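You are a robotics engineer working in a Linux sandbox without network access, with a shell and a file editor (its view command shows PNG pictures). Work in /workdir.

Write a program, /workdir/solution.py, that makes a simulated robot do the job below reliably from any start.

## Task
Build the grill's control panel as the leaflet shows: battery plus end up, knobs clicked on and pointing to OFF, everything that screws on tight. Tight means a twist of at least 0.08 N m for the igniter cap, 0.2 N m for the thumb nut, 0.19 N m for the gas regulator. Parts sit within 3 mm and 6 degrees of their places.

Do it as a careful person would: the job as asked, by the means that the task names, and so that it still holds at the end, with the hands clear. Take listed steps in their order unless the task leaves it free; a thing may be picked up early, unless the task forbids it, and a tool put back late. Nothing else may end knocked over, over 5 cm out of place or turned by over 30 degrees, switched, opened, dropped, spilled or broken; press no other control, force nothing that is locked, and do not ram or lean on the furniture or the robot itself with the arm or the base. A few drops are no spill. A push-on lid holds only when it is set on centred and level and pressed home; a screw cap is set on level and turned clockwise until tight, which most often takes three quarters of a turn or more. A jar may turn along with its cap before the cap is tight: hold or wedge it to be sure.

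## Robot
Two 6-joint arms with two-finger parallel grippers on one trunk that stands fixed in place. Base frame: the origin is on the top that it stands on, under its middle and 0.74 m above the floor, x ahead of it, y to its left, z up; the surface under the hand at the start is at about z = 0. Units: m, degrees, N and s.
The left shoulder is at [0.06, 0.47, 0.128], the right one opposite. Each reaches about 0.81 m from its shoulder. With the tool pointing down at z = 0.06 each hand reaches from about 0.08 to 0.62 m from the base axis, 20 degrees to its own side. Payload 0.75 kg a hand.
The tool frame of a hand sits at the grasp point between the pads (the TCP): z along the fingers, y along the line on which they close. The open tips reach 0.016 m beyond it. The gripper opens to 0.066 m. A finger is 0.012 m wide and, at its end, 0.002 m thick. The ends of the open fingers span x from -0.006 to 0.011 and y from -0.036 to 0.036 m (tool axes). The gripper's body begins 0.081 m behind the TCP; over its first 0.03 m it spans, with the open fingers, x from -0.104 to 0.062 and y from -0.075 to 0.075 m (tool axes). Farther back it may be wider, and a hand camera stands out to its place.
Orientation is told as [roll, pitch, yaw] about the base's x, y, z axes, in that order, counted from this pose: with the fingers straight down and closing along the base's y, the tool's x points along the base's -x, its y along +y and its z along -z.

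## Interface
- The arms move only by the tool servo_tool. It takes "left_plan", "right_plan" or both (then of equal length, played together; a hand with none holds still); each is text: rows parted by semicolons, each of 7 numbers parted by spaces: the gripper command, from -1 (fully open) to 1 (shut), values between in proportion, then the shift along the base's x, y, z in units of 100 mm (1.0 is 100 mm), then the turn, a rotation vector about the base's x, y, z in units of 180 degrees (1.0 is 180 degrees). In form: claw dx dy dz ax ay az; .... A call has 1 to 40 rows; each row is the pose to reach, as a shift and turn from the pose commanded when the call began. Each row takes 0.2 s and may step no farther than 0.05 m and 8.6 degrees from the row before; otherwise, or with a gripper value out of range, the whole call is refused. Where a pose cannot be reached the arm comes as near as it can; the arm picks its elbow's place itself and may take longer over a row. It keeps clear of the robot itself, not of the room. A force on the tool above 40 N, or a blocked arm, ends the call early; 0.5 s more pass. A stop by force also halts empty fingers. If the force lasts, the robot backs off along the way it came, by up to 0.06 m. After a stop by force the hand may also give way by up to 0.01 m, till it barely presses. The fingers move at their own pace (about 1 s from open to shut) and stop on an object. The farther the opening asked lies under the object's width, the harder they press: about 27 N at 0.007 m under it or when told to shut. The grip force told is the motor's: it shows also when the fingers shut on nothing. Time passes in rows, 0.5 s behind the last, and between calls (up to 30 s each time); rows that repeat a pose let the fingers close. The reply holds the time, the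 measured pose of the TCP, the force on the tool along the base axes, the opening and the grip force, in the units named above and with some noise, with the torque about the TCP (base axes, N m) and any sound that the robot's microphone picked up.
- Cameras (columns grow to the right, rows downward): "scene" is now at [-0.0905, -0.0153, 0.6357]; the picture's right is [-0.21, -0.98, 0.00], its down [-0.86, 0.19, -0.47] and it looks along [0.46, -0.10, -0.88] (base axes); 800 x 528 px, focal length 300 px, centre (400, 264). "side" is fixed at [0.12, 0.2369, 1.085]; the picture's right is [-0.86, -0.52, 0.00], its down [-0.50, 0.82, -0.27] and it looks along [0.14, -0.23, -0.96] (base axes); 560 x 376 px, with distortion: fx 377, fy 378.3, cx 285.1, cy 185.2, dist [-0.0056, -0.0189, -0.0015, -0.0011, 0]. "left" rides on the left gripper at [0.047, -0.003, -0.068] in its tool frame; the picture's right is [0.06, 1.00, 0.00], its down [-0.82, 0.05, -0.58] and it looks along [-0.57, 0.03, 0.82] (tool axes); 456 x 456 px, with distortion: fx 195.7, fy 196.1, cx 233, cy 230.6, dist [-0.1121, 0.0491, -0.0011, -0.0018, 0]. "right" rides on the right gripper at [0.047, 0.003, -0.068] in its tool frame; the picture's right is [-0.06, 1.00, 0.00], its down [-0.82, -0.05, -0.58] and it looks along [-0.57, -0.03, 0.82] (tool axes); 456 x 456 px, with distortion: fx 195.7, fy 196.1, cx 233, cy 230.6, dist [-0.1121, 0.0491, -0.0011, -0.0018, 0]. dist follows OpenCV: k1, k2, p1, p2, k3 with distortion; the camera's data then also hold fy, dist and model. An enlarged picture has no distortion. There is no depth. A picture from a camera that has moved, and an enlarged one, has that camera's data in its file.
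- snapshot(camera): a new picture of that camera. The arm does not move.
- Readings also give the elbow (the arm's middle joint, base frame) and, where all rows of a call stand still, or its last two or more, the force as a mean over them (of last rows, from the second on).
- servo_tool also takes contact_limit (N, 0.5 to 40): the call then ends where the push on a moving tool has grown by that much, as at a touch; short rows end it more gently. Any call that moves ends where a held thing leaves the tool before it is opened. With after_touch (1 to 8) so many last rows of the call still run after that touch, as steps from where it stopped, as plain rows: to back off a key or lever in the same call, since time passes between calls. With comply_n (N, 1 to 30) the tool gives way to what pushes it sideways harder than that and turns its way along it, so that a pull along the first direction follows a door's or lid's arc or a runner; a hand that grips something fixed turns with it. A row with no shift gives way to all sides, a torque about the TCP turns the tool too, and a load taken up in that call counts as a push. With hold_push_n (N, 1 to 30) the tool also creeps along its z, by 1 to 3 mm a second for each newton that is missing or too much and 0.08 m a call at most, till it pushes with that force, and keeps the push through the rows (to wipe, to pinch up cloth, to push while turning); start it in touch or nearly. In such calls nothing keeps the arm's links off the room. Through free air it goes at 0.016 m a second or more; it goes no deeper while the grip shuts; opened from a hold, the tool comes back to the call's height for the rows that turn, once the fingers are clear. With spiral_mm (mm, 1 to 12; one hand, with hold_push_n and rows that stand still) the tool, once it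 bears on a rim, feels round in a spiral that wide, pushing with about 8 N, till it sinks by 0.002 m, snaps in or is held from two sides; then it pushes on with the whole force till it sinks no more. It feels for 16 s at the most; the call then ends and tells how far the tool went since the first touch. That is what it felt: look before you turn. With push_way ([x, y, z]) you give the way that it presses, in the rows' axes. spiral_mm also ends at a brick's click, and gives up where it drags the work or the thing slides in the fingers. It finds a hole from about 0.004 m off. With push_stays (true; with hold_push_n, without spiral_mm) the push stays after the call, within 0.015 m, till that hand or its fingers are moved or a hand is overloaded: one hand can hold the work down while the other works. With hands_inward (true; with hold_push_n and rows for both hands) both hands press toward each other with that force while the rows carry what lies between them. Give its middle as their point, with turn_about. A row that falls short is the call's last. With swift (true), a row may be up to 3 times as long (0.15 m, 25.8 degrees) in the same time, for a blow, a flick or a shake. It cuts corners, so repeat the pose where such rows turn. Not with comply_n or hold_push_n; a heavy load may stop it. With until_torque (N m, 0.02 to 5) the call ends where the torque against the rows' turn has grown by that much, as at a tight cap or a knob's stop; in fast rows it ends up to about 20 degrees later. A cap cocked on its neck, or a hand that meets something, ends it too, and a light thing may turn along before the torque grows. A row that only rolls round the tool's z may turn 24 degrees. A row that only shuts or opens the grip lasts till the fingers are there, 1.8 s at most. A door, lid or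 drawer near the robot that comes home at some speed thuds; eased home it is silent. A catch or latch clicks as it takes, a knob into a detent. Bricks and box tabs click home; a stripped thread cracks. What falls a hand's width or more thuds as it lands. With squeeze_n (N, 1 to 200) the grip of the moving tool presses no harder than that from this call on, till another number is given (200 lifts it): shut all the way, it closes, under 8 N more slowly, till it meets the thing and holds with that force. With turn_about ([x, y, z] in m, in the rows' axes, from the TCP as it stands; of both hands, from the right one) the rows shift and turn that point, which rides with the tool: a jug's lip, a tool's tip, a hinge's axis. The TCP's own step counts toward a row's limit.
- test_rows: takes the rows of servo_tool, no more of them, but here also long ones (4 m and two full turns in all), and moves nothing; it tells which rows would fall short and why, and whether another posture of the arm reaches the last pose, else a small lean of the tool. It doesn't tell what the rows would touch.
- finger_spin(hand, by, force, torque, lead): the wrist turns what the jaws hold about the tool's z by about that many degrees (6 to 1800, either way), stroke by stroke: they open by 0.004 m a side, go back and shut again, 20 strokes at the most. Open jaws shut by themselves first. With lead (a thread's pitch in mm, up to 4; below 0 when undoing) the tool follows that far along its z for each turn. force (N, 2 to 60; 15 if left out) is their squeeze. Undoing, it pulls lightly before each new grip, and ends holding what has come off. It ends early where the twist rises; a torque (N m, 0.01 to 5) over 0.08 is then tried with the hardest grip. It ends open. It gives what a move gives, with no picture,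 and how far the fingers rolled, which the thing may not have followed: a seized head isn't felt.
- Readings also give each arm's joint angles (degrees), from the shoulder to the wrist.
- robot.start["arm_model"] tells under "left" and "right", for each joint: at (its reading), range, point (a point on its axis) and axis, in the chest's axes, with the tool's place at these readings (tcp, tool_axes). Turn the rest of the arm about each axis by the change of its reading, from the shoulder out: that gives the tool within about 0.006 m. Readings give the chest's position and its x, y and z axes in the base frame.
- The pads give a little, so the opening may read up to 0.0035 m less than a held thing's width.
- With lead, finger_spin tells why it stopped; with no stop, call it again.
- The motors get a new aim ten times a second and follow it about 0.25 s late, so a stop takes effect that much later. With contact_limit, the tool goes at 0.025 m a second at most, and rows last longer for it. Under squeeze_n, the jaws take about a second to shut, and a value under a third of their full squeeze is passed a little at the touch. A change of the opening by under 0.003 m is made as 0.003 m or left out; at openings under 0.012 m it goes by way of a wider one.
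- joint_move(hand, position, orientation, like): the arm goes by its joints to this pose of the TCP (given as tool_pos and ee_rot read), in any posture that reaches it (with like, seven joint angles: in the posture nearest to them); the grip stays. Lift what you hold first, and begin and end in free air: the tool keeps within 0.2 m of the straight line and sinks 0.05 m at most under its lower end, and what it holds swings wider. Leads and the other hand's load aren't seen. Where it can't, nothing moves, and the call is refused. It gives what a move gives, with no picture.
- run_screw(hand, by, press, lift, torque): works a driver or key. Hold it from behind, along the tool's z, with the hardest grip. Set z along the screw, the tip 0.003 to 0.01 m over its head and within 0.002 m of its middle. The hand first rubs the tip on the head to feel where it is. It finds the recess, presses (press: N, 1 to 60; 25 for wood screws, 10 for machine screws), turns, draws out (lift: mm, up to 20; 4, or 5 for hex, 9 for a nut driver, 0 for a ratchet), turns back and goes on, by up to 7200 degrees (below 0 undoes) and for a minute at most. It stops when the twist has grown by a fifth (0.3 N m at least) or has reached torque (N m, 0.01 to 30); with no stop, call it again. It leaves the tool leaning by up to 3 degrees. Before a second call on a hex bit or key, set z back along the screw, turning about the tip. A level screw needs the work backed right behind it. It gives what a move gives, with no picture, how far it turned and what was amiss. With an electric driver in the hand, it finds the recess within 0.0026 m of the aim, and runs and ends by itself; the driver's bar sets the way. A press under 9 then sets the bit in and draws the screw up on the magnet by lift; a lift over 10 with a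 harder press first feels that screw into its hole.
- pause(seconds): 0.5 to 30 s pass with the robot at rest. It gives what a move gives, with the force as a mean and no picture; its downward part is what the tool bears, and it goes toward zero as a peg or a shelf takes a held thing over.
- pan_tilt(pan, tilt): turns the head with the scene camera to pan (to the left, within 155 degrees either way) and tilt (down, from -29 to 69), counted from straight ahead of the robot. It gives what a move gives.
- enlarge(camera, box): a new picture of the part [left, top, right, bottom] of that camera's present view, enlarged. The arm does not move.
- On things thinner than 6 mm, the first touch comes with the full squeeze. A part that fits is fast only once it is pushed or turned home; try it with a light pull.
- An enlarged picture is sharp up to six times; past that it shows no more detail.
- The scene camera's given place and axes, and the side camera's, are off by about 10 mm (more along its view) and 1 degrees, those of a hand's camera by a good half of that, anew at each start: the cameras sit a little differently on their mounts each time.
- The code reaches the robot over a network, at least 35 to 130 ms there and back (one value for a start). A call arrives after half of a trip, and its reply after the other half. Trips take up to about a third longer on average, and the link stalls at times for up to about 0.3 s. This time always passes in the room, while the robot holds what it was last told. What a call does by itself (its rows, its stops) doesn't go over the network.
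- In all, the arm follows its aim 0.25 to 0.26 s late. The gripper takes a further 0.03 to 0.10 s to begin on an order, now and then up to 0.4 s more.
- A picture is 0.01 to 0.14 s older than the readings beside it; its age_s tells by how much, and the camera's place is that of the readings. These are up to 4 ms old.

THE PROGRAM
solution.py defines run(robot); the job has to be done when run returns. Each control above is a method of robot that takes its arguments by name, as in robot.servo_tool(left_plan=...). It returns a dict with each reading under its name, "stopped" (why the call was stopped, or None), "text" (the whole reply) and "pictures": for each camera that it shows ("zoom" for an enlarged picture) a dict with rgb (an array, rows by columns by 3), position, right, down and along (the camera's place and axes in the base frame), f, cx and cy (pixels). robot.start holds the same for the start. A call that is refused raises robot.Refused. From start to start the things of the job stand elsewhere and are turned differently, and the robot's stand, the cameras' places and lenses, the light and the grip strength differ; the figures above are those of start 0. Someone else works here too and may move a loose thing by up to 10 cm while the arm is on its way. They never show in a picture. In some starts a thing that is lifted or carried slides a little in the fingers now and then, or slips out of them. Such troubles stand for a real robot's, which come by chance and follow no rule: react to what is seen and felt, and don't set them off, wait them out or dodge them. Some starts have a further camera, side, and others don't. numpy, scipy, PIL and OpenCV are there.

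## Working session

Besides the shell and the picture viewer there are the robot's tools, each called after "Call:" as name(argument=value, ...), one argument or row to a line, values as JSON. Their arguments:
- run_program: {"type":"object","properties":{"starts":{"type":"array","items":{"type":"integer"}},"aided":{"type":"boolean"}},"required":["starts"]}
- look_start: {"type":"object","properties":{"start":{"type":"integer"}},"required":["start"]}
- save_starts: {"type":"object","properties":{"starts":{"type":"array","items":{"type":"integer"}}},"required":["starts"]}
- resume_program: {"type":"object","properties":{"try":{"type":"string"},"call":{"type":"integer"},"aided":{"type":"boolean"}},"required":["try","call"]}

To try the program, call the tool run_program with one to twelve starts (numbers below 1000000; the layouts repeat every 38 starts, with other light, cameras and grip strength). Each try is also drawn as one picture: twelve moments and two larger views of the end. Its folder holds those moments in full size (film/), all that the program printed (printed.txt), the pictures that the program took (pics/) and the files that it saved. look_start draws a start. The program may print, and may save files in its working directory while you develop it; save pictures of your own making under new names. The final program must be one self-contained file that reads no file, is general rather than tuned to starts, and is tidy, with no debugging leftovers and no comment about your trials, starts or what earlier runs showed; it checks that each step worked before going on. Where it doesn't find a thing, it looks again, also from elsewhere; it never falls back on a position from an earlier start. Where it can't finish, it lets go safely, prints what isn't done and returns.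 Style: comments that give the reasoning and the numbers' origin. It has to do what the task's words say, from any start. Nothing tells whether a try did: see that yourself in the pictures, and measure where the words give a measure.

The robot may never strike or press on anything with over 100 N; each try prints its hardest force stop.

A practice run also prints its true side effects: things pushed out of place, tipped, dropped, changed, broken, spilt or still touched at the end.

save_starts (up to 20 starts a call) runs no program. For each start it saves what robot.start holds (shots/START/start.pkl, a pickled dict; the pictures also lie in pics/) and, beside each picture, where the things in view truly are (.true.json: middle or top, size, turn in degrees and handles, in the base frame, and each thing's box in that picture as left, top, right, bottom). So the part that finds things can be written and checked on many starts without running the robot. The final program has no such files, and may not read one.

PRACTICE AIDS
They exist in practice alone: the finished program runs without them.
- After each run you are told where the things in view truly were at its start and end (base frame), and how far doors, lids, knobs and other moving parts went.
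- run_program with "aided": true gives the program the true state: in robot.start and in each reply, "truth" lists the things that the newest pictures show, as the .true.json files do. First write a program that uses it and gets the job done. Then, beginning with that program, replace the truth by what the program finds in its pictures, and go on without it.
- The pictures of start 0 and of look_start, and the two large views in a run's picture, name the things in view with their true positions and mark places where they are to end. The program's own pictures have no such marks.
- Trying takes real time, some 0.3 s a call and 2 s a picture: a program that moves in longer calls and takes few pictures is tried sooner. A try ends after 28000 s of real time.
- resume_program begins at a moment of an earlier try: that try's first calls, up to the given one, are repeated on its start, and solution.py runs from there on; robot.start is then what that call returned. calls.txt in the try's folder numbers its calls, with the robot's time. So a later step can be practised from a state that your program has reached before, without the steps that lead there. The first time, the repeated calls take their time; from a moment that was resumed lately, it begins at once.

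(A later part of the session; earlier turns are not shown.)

```bash
cd /workdir; d=$(ls -d runs/* | tail -1); ls $d; cat $d/printed.txt | cut -c1-600
```

```text
calls.txt
film
film.png
log.pkl
pics
printed.txt
solution.py
/workdir/runs/004_start0 2 True
left [-18.8  -2.2 -91.4] [-0.80208384 -0.59719534  0.40417864] -> 1.2 [0.3303, 0.0517, 0.1221] [0.9, 0.6, 0.1] [6.8, -10.9, 0.5] [0.11, 0.01, -0.01] [57.1, 30.6, 0.0, 66.0, 0.0, 84.5, 57.2] None 0.53
left [2. 0. 0.] [0. 0. 0.] -> 2.0 [0.3302, 0.0518, 0.1224] [0.8, 0.5, 0.2] [3.5, -6.6, -1.4] [0.04, 0.01, -0.02] [57.1, 30.4, 0.0, 66.1, 0.0, 84.4, 57.2] None 0.34
left [2. 0. 0.] [0. 0. 0.] -> 2.9 [0.331, 0.0524, 0.1226] [0.8, 0.5, 0.2] [-0.9, 0.3, -1.5] [0.0, -0.03, 0.01] [57.0, 30.4, 0.0, 66.1, 0.0, 84.4, 57.2] None 0.37
left [2. 0. 0.] [0. 0. 0.] -> 3.7 [0.3331, 0.0525, 0.124] [0.6, 0.4, 0.3] [-1.9, 3.1, -3.5] [-0.15, -0.16, -0.02] [56.8, 30.4, 0.0, 65.9, 0.0, 84.4, 57.0] None 0.35
left [2. 0. 0.] [0. 0. 0.] -> 4.5 [0.3343, 0.0527, 0.1253] [0.5, 0.3, 0.3] [-3.2, 3.1, -2.6] [-0.12, -0.1, 0.0] [56.7, 30.4, 0.0, 65.7, 0.0, 84.5, 56.9] None 0.34
left [2. 0. 0.] [0. 0. 0.] -> 5.4 [0.3365, 0.0528, 0.1276] [0.3, 0.2, 0.3] [-3.9, 5.0, -1.8] [-0.12, -0.12, 0.07] [56.5, 30.4, 0.0, 65.2, 0.0, 84.8, 56.7] None 0.35
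left [2. 0. 0.] [0. 0. 0.] -> 6.2 [0.3386, 0.0527, 0.1297] [0.0, 0.0, 0.3] [-4.0, 6.3, -1.9] [-0.15, -0.15, -0.02] [56.3, 30.4, 0.0, 64.8, 0.0, 84.8, 56.5] None 0.55
left [-2.  0.  0.] [0. 0. 0.] -> 7.0 [0.3386, 0.0526, 0.1298] [0.0, 0.0, 0.3] [-2.2, 4.9, -1.7] [-0.09, -0.08, -0.01] [56.3, 30.4, 0.0, 64.8, 0.0, 84.8, 56.5] None 0.33
left [-2.  0.  0.] [0. 0. 0.] -> 7.8 [0.3386, 0.0526, 0.1298] [0.0, 0.0, 0.3] [2.6, -3.7, 1.3] [0.1, 0.09, 0.0] [56.3, 30.4, 0.0, 64.8, 0.0, 84.9, 56.5] None 0.34
left [-2.  0.  0.] [0. 0. 0.] -> 8.6 [0.3361, 0.0521, 0.1283] [0.2, 0.1, 0.2] [4.5, -6.1, 1.2] [0.13, 0.07, 0.0] [56.5, 30.4, 0.0, 65.1, 0.0, 84.8, 56.7] None 0.33
left [-2.  0.  0.] [0. 0. 0.] -> 9.4 [0.3341, 0.0516, 0.1274] [0.3, 0.2, 0.2] [5.0, -6.7, 0.1] [0.15, 0.06, 0.0] [56.7, 30.4, 0.0, 65.2, 0.0, 84.8, 56.9] None 0.33
left [-2.  0.  0.] [0. 0. 0.] -> 10.3 [0.3326, 0.0521, 0.1247] [0.6, 0.4, 0.2] [6.1, -8.8, 0.8] [0.16, 0.06, -0.04] [56.9, 30.4, 0.0, 65.8, 0.0, 84.6, 57.0] None 0.33
left [-2.  0.  0.] [0. 0. 0.] -> 11.1 [0.3311, 0.0525, 0.1221] [0.8, 0.5, 0.2] [7.5, -11.3, 1.2] [0.16, 0.07, -0.01] [57.0, 30.4, 0.0, 66.4, 0.0, 84.3, 57.1] None 0.33
left [-2.  0.  0.] [0. 0. 0.] -> 11.9 [0.3288, 0.0523, 0.122] [0.8, 0.5, 0.2] [6.6, -11.2, 0.7] [0.17, 0.06, -0.01] [57.2, 30.2, 0.0, 66.6, 0.0, 84.2, 57.4] None 0.51
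left [-2.  0.  0.] [0. 0. 0.] -> 12.7 [0.3263, 0.0524, 0.1223] [0.8, 0.5, 0.2] [6.2, -10.6, 0.8] [0.14, 0.07, -0.03] [57.5, 29.8, 0.0, 67.2, 0.0, 84.0, 57.6] None 0.34
left [-2.  0.  0.] [0. 0. 0.] -> 13.5 [0.324, 0.0522, 0.1231] [0.7, 0.5, 0.2] [6.9, -11.6, 1.1] [0.12, 0.08, -0.01] [57.7, 29.5, 0.0, 67.6, 0.0, 83.8, 57.8] None 0.34
left [-2.  0.  0.] [0. 0. 0.] -> 14.3 [0.3222, 0.0523, 0.1228] [0.7, 0.5, 0.2] [6.9, -10.2, 0.7] [0.16, 0.09, -0.03] [57.9, 29.3, 0.0, 68.1, 0.0, 83.6, 58.0] None 0.33
left [-2.  0.  0.] [0. 0. 0.] -> 15.2 [0.32, 0.052, 0.1222] [0.8, 0.5, 0.2] [6.4, -10.8, -0.3] [0.18, 0.07, -0.02] [58.1, 29.1, 0.0, 68.4, 0.0, 83.4, 58.3] None 0.33
left [-2.  0.  0.] [0. 0. 0.] -> 16.0 [0.3193, 0.0519, 0.1225] [0.8, 0.5, 0.2] [6.7, -10.5, 0.4] [0.16, 0.11, -0.01] [58.2, 29.0, 0.0, 68.5, 0.0, 83.4, 58.4] None 0.33
left [2. 0. 0.] [0. 0. 0.] -> 16.8 [0.3184, 0.0523, 0.1221] [0.8, 0.5, 0.2] [3.6, -6.5, -1.2] [-0.06, -0.02, -0.02] [58.2, 28.9, 0.0, 68.8, 0.0, 83.3, 58.4] None 0.33
left [2. 0. 0.] [0. 0. 0.] -> 17.6 [0.3184, 0.0523, 0.1224] [0.8, 0.5, 0.2] [0.4, -1.4, -2.3] [-0.1, -0.08, -0.03] [58.2, 28.9, 0.0, 68.7, 0.0, 83.3, 58.4] None 0.48
left [2. 0. 0.] [0. 0. 0.] -> 18.4 [0.3203, 0.0526, 0.1242] [0.6, 0.4, 0.3] [-1.8, 2.5, -3.7] [-0.09, -0.04, 0.01] [58.0, 28.9, 0.0, 68.4, 0.0, 83.4, 58.3] None 0.33
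left [2. 0. 0.] [0. 0. 0.] -> 19.2 [0.3226, 0.0523, 0.1266] [0.3, 0.2, 0.3] [-2.5, 3.8, -2.6] [-0.14, -0.07, 0.02] [57.8, 28.8, 0.0, 68.0, 0.0, 83.6, 58.1] None 0.33
left [2. 0. 0.] [0. 0. 0.] -> 20.0 [0.3245, 0.0521, 0.1286] [0.1, 0.0, 0.3] [-4.4, 4.9, -2.8] [-0.13, -0.13, 0.04] [57.7, 28.8, 0.0, 67.6, 0.0, 83.7, 57.9] None 0.33
left [2. 0. 0.] [0. 0. 0.] -> 20.8 [0.3261, 0.0518, 0.1311] [-0.1, -0.1, 0.3] [-5.2, 7.7, -2.0] [-0.14, -0.08, 0.03] [57.5, 28.8, 0.0, 67.1, 0.0, 83.9, 57.7] None 0.33
left [2. 0. 0.] [0. 0. 0.] -> 21.6 [0.3291, 0.0526, 0.1327] [-0.2, -0.1, 0.3] [-5.6, 8.4, -2.5] [-0.14, -0.1, -0.04] [57.2, 28.9, 0.0, 66.8, 0.0, 84.1, 57.4] None 0.33
left [2. 0. 0.] [0. 0. 0.] -> 22.4 [0.3311, 0.0525, 0.1332] [-0.2, -0.2, 0.3] [-5.3, 8.2, -1.9] [-0.13, -0.1, 0.03] [57.0, 29.1, 0.0, 66.2, 0.0, 84.4, 57.2] None 0.33
left [0. 2. 0.] [0. 0. 0.] -> 23.2 [0.3318, 0.0533, 0.1327] [-0.2, -0.1, 0.3] [1.5, -4.4, 2.7] [0.19, 0.09, 0.0] [56.9, 29.2, 0.0, 66.3, 0.0, 84.3, 57.1] None 0.48
left [0. 2. 0.] [0. 0. 0.] -> 24.1 [0.3325, 0.0552, 0.1305] [0.0, 0.0, 0.3] [3.9, -5.2, 2.3] [0.16, 0.08, 0.02] [56.7, 29.2, 0.0, 66.7, 0.0, 84.2, 56.9] None 0.33
left [0. 2. 0.] [0. 0. 0.] -> 24.9 [0.332, 0.0562, 0.1281] [0.3, 0.2, 0.3] [5.0, -6.8, 1.8] [0.14, 0.06, 0.02] [56.7, 29.2, 0.0, 67.2, 0.0, 84.0, 56.9] None 0.32
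left [0. 2. 0.] [0. 0. 0.] -> 25.7 [0.3319, 0.0587, 0.1239] [0.6, 0.4, 0.3] [6.0, -10.2, 0.7] [0.11, 0.09, -0.02] [56.5, 29.1, 0.0, 68.1, 0.0, 83.6, 56.7] None 0.33
left [0. 2. 0.] [0. 0. 0.] -> 26.5 [0.3315, 0.0607, 0.1222] [0.8, 0.5, 0.3] [6.4, -10.0, 0.1] [0.11, 0.07, 0.03] [56.4, 28.9, 0.0, 68.8, 0.0, 83.3, 56.6] None 0.34
left [0. 2. 0.] [0. 0. 0.] -> 27.3 [0.3324, 0.063, 0.1231] [0.8, 0.5, 0.3] [6.6, -10.2, 1.0] [0.14, 0.1, -0.01] [56.2, 28.6, 0.0, 69.1, 0.0, 83.2, 56.4] None 0.33
left [ 0. -2.  0.] [0. 0. 0.] -> 28.1 [0.3324, 0.0631, 0.1232] [0.7, 0.5, 0.3] [1.9, -2.8, -1.5] [0.04, 0.01, -0.01] [56.2, 28.6, 0.0, 69.2, 0.0, 83.2, 56.4] None 0.36
left [ 0. -2.  0.] [0. 0. 0.] -> 28.9 [0.3328, 0.0623, 0.1241] [0.6, 0.4, 0.3] [-1.8, 3.3, -3.0] [-0.16, -0.1, 0.0] [56.2, 28.5, 0.0, 68.9, 0.0, 83.2, 56.4] None 0.48
left [ 0. -2.  0.] [0. 0. 0.] -> 29.8 [0.3331, 0.0604, 0.1276] [0.3, 0.2, 0.2] [-3.0, 5.1, -2.6] [-0.14, -0.1, -0.01] [56.3, 28.5, 0.0, 68.3, 0.0, 83.5, 56.5] None 0.36
left [ 0. -2.  0.] [0. 0. 0.] -> 30.6 [0.3327, 0.0583, 0.1298] [0.0, 0.0, 0.2] [-4.8, 5.9, -2.4] [-0.15, -0.08, -0.02] [56.5, 28.5, 0.0, 67.9, 0.0, 83.6, 56.6] None 0.33
left [ 0. -2.  0.] [0. 0. 0.] -> 31.4 [0.3335, 0.0566, 0.1325] [-0.2, -0.1, 0.2] [-5.0, 7.8, -3.3] [-0.14, -0.12, -0.04] [56.5, 28.7, 0.0, 67.1, 0.0, 83.9, 56.7] None 0.33
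left [ 0. -2.  0.] [0. 0. 0.] -> 32.2 [0.3331, 0.0542, 0.1327] [-0.2, -0.1, 0.2] [-5.1, 7.9, -2.8] [-0.15, -0.09, -0.03] [56.7, 29.1, 0.0, 66.5, 0.0, 84.2, 56.9] None 0.34
left [ 0. -2.  0.] [0. 0. 0.] -> 33.0 [0.3329, 0.0519, 0.1331] [-0.2, -0.1, 0.2] [-4.9, 8.7, -2.2] [-0.14, -0.11, 0.0] [56.9, 29.5, 0.0, 65.7, 0.0, 84.5, 57.0] None 0.33
left [ 0. -2.  0.] [0. 0. 0.] -> 33.8 [0.3336, 0.05, 0.132] [-0.2, -0.1, 0.2] [-6.4, 8.5, -1.8] [-0.12, -0.11, 0.0] [56.9, 30.0, 0.0, 65.0, 0.1, 84.8, 57.1] None 0.33
left [ 0. -2.  0.] [0. 0. 0.] -> 34.6 [0.3332, 0.0481, 0.1327] [-0.2, -0.1, 0.2] [-5.2, 8.9, -2.4] [-0.16, -0.08, -0.02] [57.0, 30.3, 0.0, 64.5, 0.1, 85.0, 57.2] None 0.46
left [ 0. -2.  0.] [0. 0. 0.] -> 35.4 [0.333, 0.0464, 0.1324] [-0.3, -0.2, 0.2] [-4.9, 9.2, -2.9] [-0.12, -0.11, -0.02] [57.2, 30.6, 0.0, 63.9, 0.0, 85.2, 57.3] None 0.33
left [ 0. -2.  0.] [0. 0. 0.] -> 36.2 [0.3327, 0.044, 0.1322] [-0.3, -0.1, 0.2] [-5.3, 8.8, -2.7] [-0.17, -0.09, -0.01] [57.3, 31.0, 0.0, 63.3, 0.0, 85.4, 57.5] None 0.33
left [ 0. -2.  0.] [0. 0. 0.] -> 37.0 [0.3334, 0.0421, 0.1331] [-0.3, -0.1, 0.2] [-4.8, 9.1, -1.5] [-0.11, -0.09, -0.03] [57.4, 31.5, 0.0, 62.4, 0.0, 85.9, 57.6] None 0.33
left [0. 2. 0.] [0. 0. 0.] -> 37.9 [0.3334, 0.042, 0.133] [-0.3, -0.2, 0.2] [-2.5, 3.6, -0.9] [0.05, 0.03, -0.02] [57.4, 31.5, 0.0, 62.3, 0.1, 85.9, 57.6] None 0.33
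left [0. 2. 0.] [0. 0. 0.] -> 38.7 [0.333, 0.0428, 0.1307] [-0.1, 0.0, 0.2] [2.8, -4.9, 2.8] [0.2, 0.13, 0.02] [57.4, 31.5, 0.0, 62.8, 0.1, 85.7, 57.6] None 0.33
left [0. 2. 0.] [0. 0. 0.] -> 39.5 [0.3318, 0.0445, 0.1262] [0.4, 0.3, 0.2] [5.1, -8.7, 2.9] [0.16, 0.09, 0.02] [57.4, 31.5, 0.0, 63.6, 0.1, 85.4, 57.6] None 0.38
left [0. 2. 0.] [0. 0. 0.] -> 40.3 [0.3324, 0.0466, 0.1239] [0.6, 0.4, 0.2] [6.0, -10.2, 1.1] [0.13, 0.06, -0.01] [57.3, 31.5, 0.0, 64.1, 0.1, 85.1, 57.4] None 0.52
left [0. 2. 0.] [0. 0. 0.] -> 41.1 [0.3317, 0.0487, 0.1215] [0.8, 0.5, 0.2] [6.8, -11.3, 0.5] [0.14, 0.09, 0.0] [57.2, 31.2, 0.0, 64.9, 0.1, 84.8, 57.4] None 0.37
left [0. 2. 0.] [0. 0. 0.] -> 41.9 [0.3321, 0.0511, 0.1218] [0.8, 0.5, 0.2] [6.3, -11.0, 0.8] [0.13, 0.08, 0.04] [57.0, 30.9, 0.0, 65.5, 0.1, 84.6, 57.2] None 0.37
left [0. 2. 0.] [0. 0. 0.] -> 42.7 [0.3315, 0.0524, 0.122] [0.8, 0.5, 0.2] [7.4, -10.7, -0.3] [0.13, 0.09, 0.0] [57.0, 30.5, 0.0, 66.1, 0.1, 84.4, 57.1] None 0.38
left [0. 2. 0.] [0. 0. 0.] -> 43.5 [0.3313, 0.0542, 0.1223] [0.8, 0.5, 0.2] [6.2, -10.7, 0.9] [0.13, 0.05, -0.01] [56.8, 30.1, 0.0, 66.8, 0.1, 84.1, 57.0] None 0.38
left [0. 0. 2.] [0. 0. 0.] -> 44.4 [0.3319, 0.055, 0.1224] [0.8, 0.5, 0.2] [4.0, -7.2, -2.5] [-0.15, -0.14, 0.03] [56.8, 30.0, 0.0, 66.8, 0.1, 84.1, 57.0] None 0.34
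left [0. 0. 2.] [0. 0. 0.] -> 45.3 [0.3312, 0.0559, 0.1229] [1.0, 0.7, 0.3] [2.2, -4.4, -2.8] [-0.16, -0.11, -0.01] [56.7, 30.0, 0.0, 66.8, 0.1, 84.4, 56.9] None 0.36
left [0. 0. 2.] [0. 0. 0.] -> 46.1 [0.331, 0.0564, 0.1243] [1.2, 0.8, 0.3] [1.1, -2.0, -4.4] [-0.12, -0.13, 0.04] [56.7, 29.9, 0.0, 66.7, 0.1, 84.8, 56.9] None 0.5
left [0. 0. 2.] [0. 0. 0.] -> 46.9 [0.3314, 0.0559, 0.1276] [1.0, 0.7, 0.3] [0.0, -0.7, -3.7] [-0.13, -0.09, 0.0] [56.7, 29.9, 0.0, 66.1, 0.1, 85.3, 56.9] None 0.33
left [0. 0. 2.] [0. 0. 0.] -> 47.7 [0.3313, 0.0559, 0.1294] [1.0, 0.7, 0.3] [0.0, -0.8, -4.5] [-0.13, -0.08, 0.03] [56.7, 29.8, 0.0, 65.8, 0.1, 85.6, 56.9] None 0.37
left [0. 0. 2.] [0. 0. 0.] -> 48.5 [0.3314, 0.056, 0.131] [1.0, 0.7, 0.3] [0.4, -2.1, -3.8] [-0.16, -0.15, 0.03] [56.7, 29.8, 0.0, 65.6, 0.1, 85.9, 56.9] None 0.34
left [ 0.  0. -2.] [0. 0. 0.] -> 49.4 [0.3315, 0.0559, 0.1313] [1.0, 0.7, 0.3] [2.9, -4.9, -1.5] [0.1, 0.09, 0.0] [56.7, 29.8, 0.0, 65.5, 0.1, 85.9, 56.9] None 0.33
left [ 0.  0. -2.] [0. 0. 0.] -> 50.2 [0.3322, 0.0551, 0.1315] [0.7, 0.5, 0.3] [4.8, -7.7, 0.0] [0.17, 0.1, 0.03] [56.7, 29.8, 0.0, 65.5, 0.1, 85.6, 56.9] None 0.27
left [ 0.  0. -2.] [0. 0. 0.] -> 51.0 [0.3326, 0.0544, 0.1315] [0.5, 0.4, 0.3] [5.3, -8.5, 0.1] [0.14, 0.09, 0.01] [56.7, 29.7, 0.0, 65.6, 0.1, 85.3, 56.9] None 0.37
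left [ 0.  0. -2.] [0. 0. 0.] -> 51.8 [0.3324, 0.0547, 0.1291] [0.5, 0.4, 0.3] [5.8, -8.9, 1.5] [0.13, 0.08, 0.01] [56.7, 29.7, 0.0, 66.0, 0.1, 84.9, 56.9] None 0.51
left [ 0.  0. -2.] [0. 0. 0.] -> 52.6 [0.3324, 0.0551, 0.1268] [0.6, 0.4, 0.3] [5.8, -8.9, 0.7] [0.13, 0.07, 0.04] [56.7, 29.7, 0.0, 66.5, 0.1, 84.5, 56.9] None 0.36
left [ 0.  0. -2.] [0. 0. 0.] -> 53.4 [0.3326, 0.0549, 0.1267] [0.5, 0.3, 0.3] [4.0, -6.4, 1.4] [0.16, 0.1, 0.01] [56.7, 29.7, 0.0, 66.6, 0.1, 84.3, 56.9] None 0.26
left [ 0.  0. -2.] [0. 0. 0.] -> 54.2 [0.3322, 0.0551, 0.1233] [0.5, 0.3, 0.3] [5.5, -9.2, 1.4] [0.12, 0.09, -0.02] [56.7, 29.7, 0.0, 67.2, 0.1, 83.7, 56.9] None 0.25
left [ 0.  0. -2.] [0. 0. 0.] -> 55.1 [0.3326, 0.0546, 0.1233] [0.3, 0.2, 0.3] [4.4, -6.9, 0.9] [0.12, 0.1, 0.01] [56.7, 29.7, 0.0, 67.2, 0.1, 83.5, 56.9] None 0.26
left [ 0.  0. -2.] [0. 0. 0.] -> 55.9 [0.3322, 0.0554, 0.121] [0.4, 0.3, 0.3] [6.1, -7.4, 1.3] [0.16, 0.07, 0.03] [56.7, 29.6, 0.0, 67.7, 0.1, 83.1, 56.9] None 0.35
left [ 0.  0. -2.] [0. 0. 0.] -> 56.7 [0.3324, 0.0551, 0.121] [0.3, 0.2, 0.3] [3.3, -5.3, 1.1] [0.13, 0.05, 0.02] [56.7, 29.6, 0.0, 67.8, 0.1, 82.9, 56.9] None 0.34
left [ 0.  0. -2.] [0. 0. 0.] -> 57.5 [0.3323, 0.055, 0.1195] [0.2, 0.2, 0.3] [4.1, -7.0, 1.6] [0.13, 0.13, 0.01] [56.7, 29.6, 0.0, 68.1, 0.1, 82.6, 56.9] None 0.48
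left [ 0.  0. -2.] [0. 0. 0.] -> 58.3 [0.3325, 0.0549, 0.1173] [0.1, 0.1, 0.3] [3.6, -5.6, 1.8] [0.19, 0.1, 0.03] [56.7, 29.6, 0.0, 68.5, 0.1, 82.1, 56.9] None 0.34
left [0. 0. 2.] [0. 0. 0.] -> 59.1 [0.3324, 0.0551, 0.117] [0.2, 0.1, 0.3] [2.8, -6.0, 0.1] [-0.09, -0.06, 0.02] [56.7, 29.6, 0.0, 68.6, 0.1, 82.1, 56.9] None 0.34
left [0. 0. 2.] [0. 0. 0.] -> 60.0 [0.3314, 0.0563, 0.1175] [0.5, 0.3, 0.3] [-2.4, 2.9, -3.6] [-0.1, -0.1, 0.02] [56.7, 29.6, 0.0, 68.6, 0.1, 82.5, 56.9] None 0.33
left [0. 0. 2.] [0. 0. 0.] -> 60.8 [0.3316, 0.0564, 0.1188] [0.5, 0.4, 0.3] [-1.7, 2.9, -3.0] [-0.15, -0.11, -0.01] [56.7, 29.6, 0.0, 68.3, 0.1, 82.8, 56.9] None 0.33
left [0. 0. 2.] [0. 0. 0.] -> 61.6 [0.3318, 0.0562, 0.1206] [0.5, 0.4, 0.3] [-2.0, 2.3, -3.1] [-0.16, -0.14, 0.05] [56.7, 29.6, 0.0, 68.0, 0.1, 83.1, 56.9] None 0.34
left [0. 0. 2.] [0. 0. 0.] -> 62.4 [0.3321, 0.0559, 0.1224] [0.5, 0.3, 0.3] [-1.3, 0.3, -2.0] [-0.14, -0.1, 0.0] [56.7, 29.6, 0.0, 67.6, 0.1, 83.4, 56.9] None 0.34
left [0. 0. 2.] [0. 0. 0.] -> 63.2 [0.3318, 0.0563, 0.1227] [0.6, 0.4, 0.3] [-0.5, -0.2, -3.7] [-0.18, -0.14, -0.02] [56.7, 29.5, 0.0, 67.6, 0.1, 83.6, 56.9] None 0.47
left [0. 0. 2.] [0. 0. 0.] -> 64.0 [0.3317, 0.0562, 0.1257] [0.6, 0.4, 0.3] [-1.7, 1.5, -3.6] [-0.17, -0.14, 0.0] [56.7, 29.5, 0.0, 67.1, 0.1, 84.2, 56.9] None 0.33
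left [0. 0. 2.] [0. 0. 0.] -> 64.9 [0.3318, 0.0564, 0.1268] [0.7, 0.5, 0.3] [-1.3, 1.0, -3.3] [-0.2, -0.08, 0.02] [56.7, 29.5, 0.0, 66.8, 0.1, 84.5, 56.9] None 0.34
time_s: 68.5
left_tool_pos: [0.3319, 0.0561, 0.1283]
left_ee_rot: [0.6, 0.4, 0.3]
left_ft_force: [-0.3, 1.1, -2.8]
left_mean force: [-0.98, 1.1, -3.09]
left_torque: [-0.13, -0.11, -0.02]
left_width: 0.066
left_finger_force: 0.0
left_joint angles: [56.7, 29.5, 0.0, 66.7, 0.1, 84.6, 56.9]
left_elbow: [0.1699, 0.3029, 0.3601]
right_tool_pos: [0.3061, -0.2844, 0.3284]
right_ee_rot: [-0.7, 0.7, 0.2]
right_ft_force: [0.0, -0.5, 0.0]
right_mean force: [0.07, 0.11, 0.09]
right_torque: [-0.02, 0.02, -0.01]
right_width: 0.066
right_finger_force: 0.0
right_joint angles: [37.1, -6.1, 0.0, 77.5, -0.1, 109.5, 36.8]
right_elbow: [0.0821, -0.454, 0.433]
chest position: [0.0, 0.0, 0.1281]
chest axes: [[1.0, 0.0, 0.0], [0.0, 1.0, 0.0], [0.0, 0.0, 1.0]]
head pan, tilt: [-12.4, 62.1]
0.49919986724853516 {'position': array([0.2851, 0.0524, 0.1971]), 'right': array([-0.0643,  0.9979,  0.0118]), 'down': array([0.8211, 0.0462, 0.569 ]), 'along': array([ 0.5672,  0.0463, -0.8223]), 'f': 195.7, 'cx': 233.0, 'cy': 230.6, 'fy': 196.1, 'dist': array([-0.1121,  0.0491, -0.0011, -0.0018,  0.    ]), 'model': 'radial', 'age_s': 0.038}
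0.3181638717651367 [0, 0, 456, 456] (456, 456, 3) {'position': array([0.2851, 0.0524, 0.1972]), 'right': array([-0.0644,  0.9979,  0.0117]), 'down': array([0.8211, 0.0463, 0.569 ]), 'along': array([ 0.5672,  0.0463, -0.8223]), 'f': 184.6, 'cx': 231.0, 'cy': 229.3, 'age_s': 0.049} 0.94 times; it has an f, cx and cy of its own ['stopped', 'text', '0.94 times; it has an f, cx and cy of its own', 'pictures']
0.3145294189453125 [100, 100, 356, 356] (456, 456, 3) {'position': array([0.2851, 0.0524, 0.1972]), 'right': array([-0.0644,  0.9979,  0.0117]), 'down': array([0.8211, 0.0463, 0.569 ]), 'along': array([ 0.5673,  0.0462, -0.8223]), 'f': 326.5, 'cx': 235.7, 'cy': 231.8, 'age_s': 0.026} 1.67 times; it has an f, cx and cy of its own ['stopped', 'text', '1.67 times; it has an f, cx and cy of its own', 'pictures']
0.2955358028411865 [0, 120, 456, 330] (456, 456, 3) {'position': array([0.2851, 0.0524, 0.1972]), 'right': array([-0.0644,  0.9979,  0.0116]), 'down': array([0.821 , 0.0463, 0.5691]), 'along': array([ 0.5673,  0.0462, -0.8222]), 'f': 184.7, 'cx': 231.0, 'cy': 232.8, 'age_s': 0.026} 0.94 times; it has an f, cx and cy of its own ['stopped', 'text', '0.94 times; it has an f, cx and cy of its own', 'pictures']
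0.30486011505126953 [150, 150, 300, 300] (456, 456, 3) {'position': array([0.2851, 0.0524, 0.1973]), 'right': array([-0.0644,  0.9979,  0.0115]), 'down': array([0.821 , 0.0464, 0.5691]), 'along': array([ 0.5673,  0.0461, -0.8222]), 'f': 576.3, 'cx': 252.2, 'cy': 244.9, 'age_s': 0.024} 2.94 times; it has an f, cx and cy of its own ['stopped', 'text', '2.94 times; it has an f, cx and cy of its own', 'pictures']
```

```bash
cd /workdir; d=runs/004_start0; ls $d/pics | grep png; python3 -c "
import cv2,glob,numpy as np
f=sorted(glob.glob('$d/pics/08*.png')); ims=[cv2.imread(x) for x in f]
cv2.imwrite('dev/v.png',np.vstack([np.hstack(ims[:2]),np.hstack([ims[2],ims[4]])]))
"
```

```text
000_left.png
000_right.png
000_scene.png
000_side.png
093_left.png
094_zoom.png
095_zoom.png
096_zoom.png
097_zoom.pngTraceback (most recent call last):
  File "<string>", line 4, in <module>
    cv2.imwrite('dev/v.png',np.vstack([np.hstack(ims[:2]),np.hstack([ims[2],ims[4]])]))
                                       ~~~~~~~~~^^^^^^^^^
    return _nx.concatenate(arrs, 1, dtype=dtype, casting=casting)
           ~~~~~~~~~~~~~~~^^^^^^^^^^^^^^^^^^^^^^^^^^^^^^^^^^^^^^^
ValueError: need at least one array to concatenate
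```

View /workdir/dev/v.png

```text
The path /workdir/dev/v.png does not exist. Please provide a valid path.
```

```bash
cd /workdir; cat > dev/mont.py <<'EOF'
import sys, cv2, numpy as np
def mont(ims, cols, out='/workdir/dev/v.png', labels=None):
    h=max(i.shape[0] for i in ims); w=max(i.shape[1] for i in ims)
    rows=(len(ims)+cols-1)//cols
    M=np.zeros((rows*h,cols*w,3),np.uint8)
    for k,i in enumerate(ims):
        i=np.ascontiguousarray(i).copy()
        if labels: cv2.putText(i,str(labels[k]),(3,13),0,0.45,(255,0,255),1)
        M[k//cols*h:k//cols*h+i.shape[0],k%cols*w:k%cols*w+i.shape[1]]=i
    cv2.imwrite(out,M)
if __name__=='__main__':
    f=sys.argv[2:]; mont([cv2.imread(x) for x in f],int(sys.argv[1]),labels=[x.split('/')[-1][:-4] for x in f])
EOF
python3 dev/mont.py 2 runs/004_start0/pics/09[3457]*.png
```

```text
(no output)
```

View /workdir/dev/v.png

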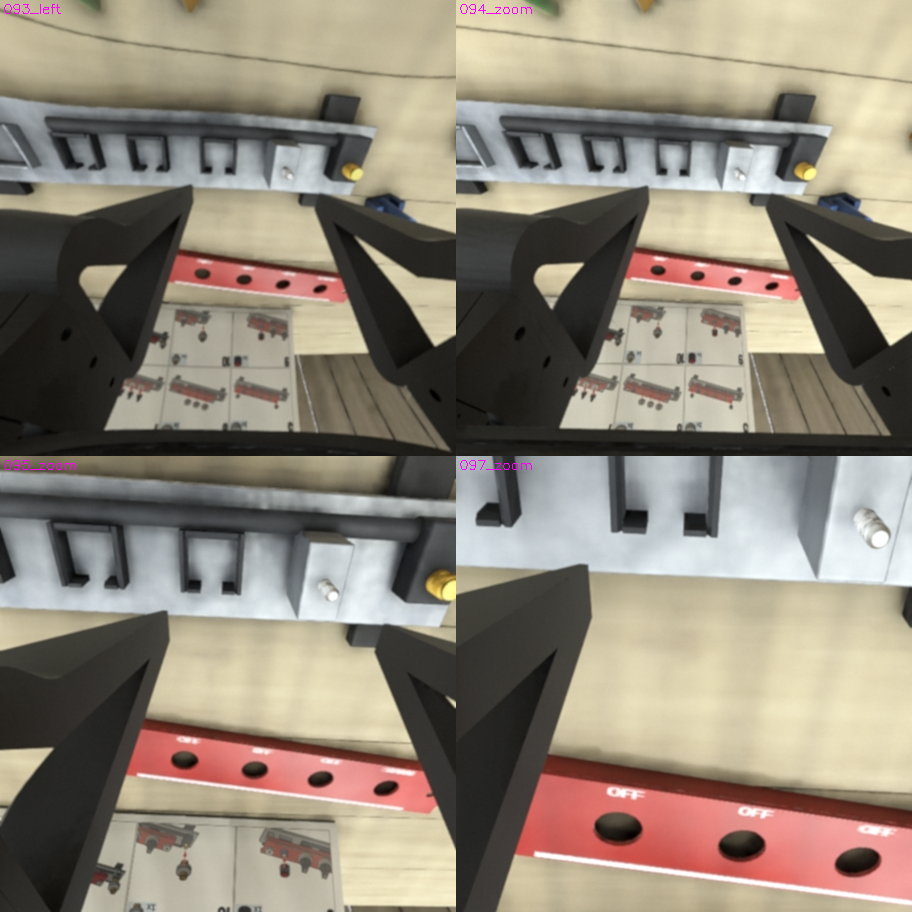

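```bash
cd /workdir; cat > dev/lib0.py <<'EOF'
import numpy as np, pickle, time, cv2
from scipy.spatial.transform import Rotation as Ro
R0=np.diag([-1.,1,-1])
def Rrpy(r,p,y): return Ro.from_euler('xyz',[r,p,y],degrees=True).as_matrix()
def pose(r,h): return np.array(r[h+'_tool_pos']), Rrpy(*r[h+'_ee_rot'])@R0
class Bot:
    def __init__(s,robot):
        s.robot=robot; s.r=robot.start; s.g={'left':-1,'right':-1}; s.pics=[]; s.log=[]
    def rel(s,h,d,rv=(0,0,0),g=None,hold=0,n=None,**k):
        if g is not None: s.g[h]=g
        d=np.array(d,float); rv=np.array(rv,float)
        n=n or max(1,int(np.ceil(max(np.linalg.norm(d)/0.04,np.linalg.norm(rv)/8))))
        rows=[f"{s.g[h]} "+" ".join(f"{v:.5f}" for v in [*(d*10*i/n),*(rv/180*i/n)]) for i in list(range(1,n+1))+[n]*hold]
        s.r=s.robot.servo_tool(**{h+'_plan':";".join(rows)},**k)
        s.log.append((h,d,rv,{k:v for k,v in s.r.items() if k not in('pictures',)}))
        if s.r['stopped']: print('stopped',s.r['stopped'])
        return s.r
    def goto(s,h,p,R=np.eye(3),**k):
        p0,Rm=pose(s.r,h)
        return s.rel(h,np.array(p)-p0,Ro.from_matrix(R@R0@Rm.T).as_rotvec(degrees=True),**k)
    def zoom(s,cam,box,tag):
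        z=s.robot.enlarge(camera=cam,box=[int(round(b)) for b in box])['pictures']['zoom']
        z=dict(z); z['tag']=tag; z['cam']=cam; z['box']=box; z['r']={k:v for k,v in s.r.items() if k!='pictures'}
        s.pics.append(z); return z
    def snap(s,cam,tag):
        z=dict(s.robot.snapshot(camera=cam)['pictures'][cam]); z['tag']=tag; z['cam']=cam; z['r']={k:v for k,v in s.r.items() if k!='pictures'}
        s.pics.append(z); return z
    def save(s): pickle.dump((s.pics,s.log),open('data.pkl','wb'))
def proj(c,P):
    P=np.atleast_2d(P)-c['position']; X=np.c_[P@c['right'],P@c['down'],P@c['along']]
    x=X[:,:2]/X[:,2:]
    if 'dist' in c:
        k1,k2,p1,p2,k3=c['dist']; r2=(x**2).sum(1,keepdims=True); x=x*(1+k1*r2+k2*r2**2)
    return x*c['f']+[c['cx'],c['cy']]
def back(c,u,v,z):
    d=np.array(c['right'])*(u-c['cx'])/c['f']+np.array(c['down'])*(v-c['cy'])/c['f']+np.array(c['along'])
    return c['position']+d*(z-c['position'][2])/d[2]
EOF
cat > solution.py <<'EOF'
import sys; sys.path.insert(0,'/workdir/dev')
from lib0 import *
def run(robot):
    b=Bot(robot); sc=robot.start['pictures']['scene']
    reg=back(sc,183,271,0.025); stand=back(sc,485,214,0.01); print(reg,stand)
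    T=[('left','reg',reg,0.06,0),('left','valve',[0.296,0.287,0.03],0.062,0),('left','igniter',[0.379,0.234,0.026],0.052,0),('left','valveb',[0.218,0.005,0.03],0.062,0),
       ('right','battery',[0.239,-0.059,0.025],0.05,0),('right','cap',[0.108,0.005,0.015],0.03,90),('right','bezel',[0.258,-0.274,0.007],0.014,0),('right','knob',[0.311,-0.393,0.013],0.026,0),('right','nut',[0.381,-0.533,0.008],0.015,0),('right','stand',stand,0.07,90)]
    for h,name,c,top,y0 in T:
        c=np.array(c)
        if name=='battery':
            b.goto('left',[0.3,0.4,0.25])
        p,_=pose(b.r,h); b.goto(h,[c[0],c[1],0.2])
        for k,(yaw,pitch,dx) in enumerate([(0,0,0.047),(0,0,-0.01),(0,-25,-0.02),(80,-25,-0.02),(-80,-25,-0.02)]):
            if name in('cap','stand','battery','valveb') and pitch: pitch=-15
            R=Rrpy(0,0,yaw+(y0 if abs(yaw)<1 else 0))@Rrpy(0,pitch,0)
            tgt=np.array([c[0],c[1],top+0.035])+Rrpy(0,0,yaw+(y0 if abs(yaw)<1 else 0))@[dx,0,0]
            if name in('valveb','battery'): tgt[2]=0.10
            b.goto(h,tgt+[0,0,0.02],R); b.goto(h,tgt,R,hold=1)
            s=b.snap(h,f'{name}{k}s'); u=proj(s,c)[0]; w=75 if top>0.04 else 55
            u=np.clip(u,w,456-w)
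            b.zoom(h,[u[0]-w,u[1]-w,u[0]+w,u[1]+w],f'{name}{k}')
        b.goto(h,[c[0],c[1],0.2])
    b.goto('right',[0.3,-0.4,0.25])
    h='left'
    for y in (0.14,0.08,0.02,-0.04,-0.1,-0.17):
        if y<-0.05 and h=='left':
            b.goto('left',[0.3,0.4,0.25]); h='right'
        c=np.array([0.334,y,0.04])
        b.goto(h,[c[0],c[1],0.2])
        for k,(yaw,pitch,dx) in enumerate([(0,0,0.047),(0,-20,-0.02),(80,0,-0.01),(-80,0,-0.01)]):
            R=Rrpy(0,0,yaw)@Rrpy(0,pitch,0)
            tgt=np.array([c[0],c[1],0.105])+Rrpy(0,0,yaw)@[dx,0,0]
            b.goto(h,tgt+[0,0,0.02],R); b.goto(h,tgt,R,hold=1)
            s=b.snap(h,f'man{y}_{k}s'); u=proj(s,c)[0]; w=85
            u=np.clip(u,w,456-w)
            b.zoom(h,[u[0]-w,u[1]-w,u[0]+w,u[1]+w],f'man{y}_{k}')
    b.goto(h,[0.3,-0.4,0.25])
    for u in (300,340,380,420):
        v=255-(u-300)*0.22
        b.zoom('scene',[u-66,v-44,u+67,v+44],f'sman{u}')
    b.zoom('scene',[242,150,375,238],f'span')
    b.save()
EOF
```

```text
(no output)
```

Call:
run_program(
  starts=[38],
)

```text
start 38: the program ran to its end; ended at 326 s after 331 calls; force stops 0; side effects: none; picture: runs/005_start38/film.png
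truly, at the start (base frame, m): gas manifold middle [0.334, -0.022, 0.036], turned -88.0 degrees; gas valve middle [0.107, 0.174, 0.031], turned -41.0 degrees; knob bezel middle [0.062, 0.322, 0.007], turned -112.0 degrees; gas valve middle [0.218, 0.005, 0.031], turned 135.0 degrees; knob bezel middle [0.258, -0.274, 0.007], turned 110.0 degrees; gas valve middle [0.296, 0.287, 0.031], turned -85.0 degrees; knob bezel middle [0.128, -0.364, 0.007], turned 174.0 degrees; spark igniter middle [0.379, 0.234, 0.026], turned 108.0 degrees; igniter battery middle [0.239, -0.059, 0.025], turned 58.0 degrees; front panel middle [0.515, 0.11, 0.007], turned 82.0 degrees; burner knob middle [0.451, -0.195, 0.013], turned -26.0 degrees; burner knob middle [0.473, -0.383, 0.013], turned -172.0 degrees; burner knob middle [0.311, -0.393, 0.013], turned 17.0 degrees; thumb nut middle [0.385, -0.269, 0.008], turned 143.0 degrees; thumb nut middle [0.381, -0.533, 0.008], turned 136.0 degrees; igniter cap middle [0.108, 0.005, 0.015], turned -161.0 degrees
truly, at the end (base frame, m): gas manifold middle [0.334, -0.022, 0.036], turned -88.0 degrees; gas valve middle [0.107, 0.174, 0.031], turned -41.0 degrees; knob bezel middle [0.062, 0.322, 0.007], turned -112.0 degrees; gas valve middle [0.218, 0.005, 0.031], turned 135.0 degrees; knob bezel middle [0.258, -0.274, 0.007], turned 110.0 degrees; gas valve middle [0.296, 0.287, 0.031], turned -85.0 degrees; knob bezel middle [0.128, -0.363, 0.007], turned 174.0 degrees; spark igniter middle [0.379, 0.234, 0.026], turned 108.0 degrees; igniter battery middle [0.239, -0.059, 0.025], turned 58.0 degrees; front panel middle [0.515, 0.11, 0.007], turned 82.0 degrees; burner knob middle [0.451, -0.195, 0.013], turned -26.0 degrees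; burner knob middle [0.473, -0.383, 0.013], turned -172.0 degrees; burner knob middle [0.311, -0.393, 0.013], turned 17.0 degrees; thumb nut middle [0.385, -0.269, 0.008], turned 143.0 degrees; thumb nut middle [0.381, -0.533, 0.008], turned 136.0 degrees; igniter cap middle [0.108, 0.005, 0.015], turned -161.0 degrees
[0.28443449 0.39423413 0.025     ] [ 0.41198643 -0.20090178  0.01      ]
```

```bash
cd /workdir; cat > dev/showd.py <<'EOF'
import sys,pickle,re
sys.path.insert(0,'/workdir/dev')
from mont import mont
pics,log=pickle.load(open(sys.argv[1]+'/data.pkl','rb'))
sel=[p for p in pics if re.fullmatch(sys.argv[2],p['tag'])]
mont([p['rgb'][...,::-1] for p in sel],int(sys.argv[3]),labels=[p['tag'] for p in sel])
EOF
python3 dev/showd.py runs/005_start38 '(valve|valveb|igniter)[0234]' 4
```

```text
(no output)
```

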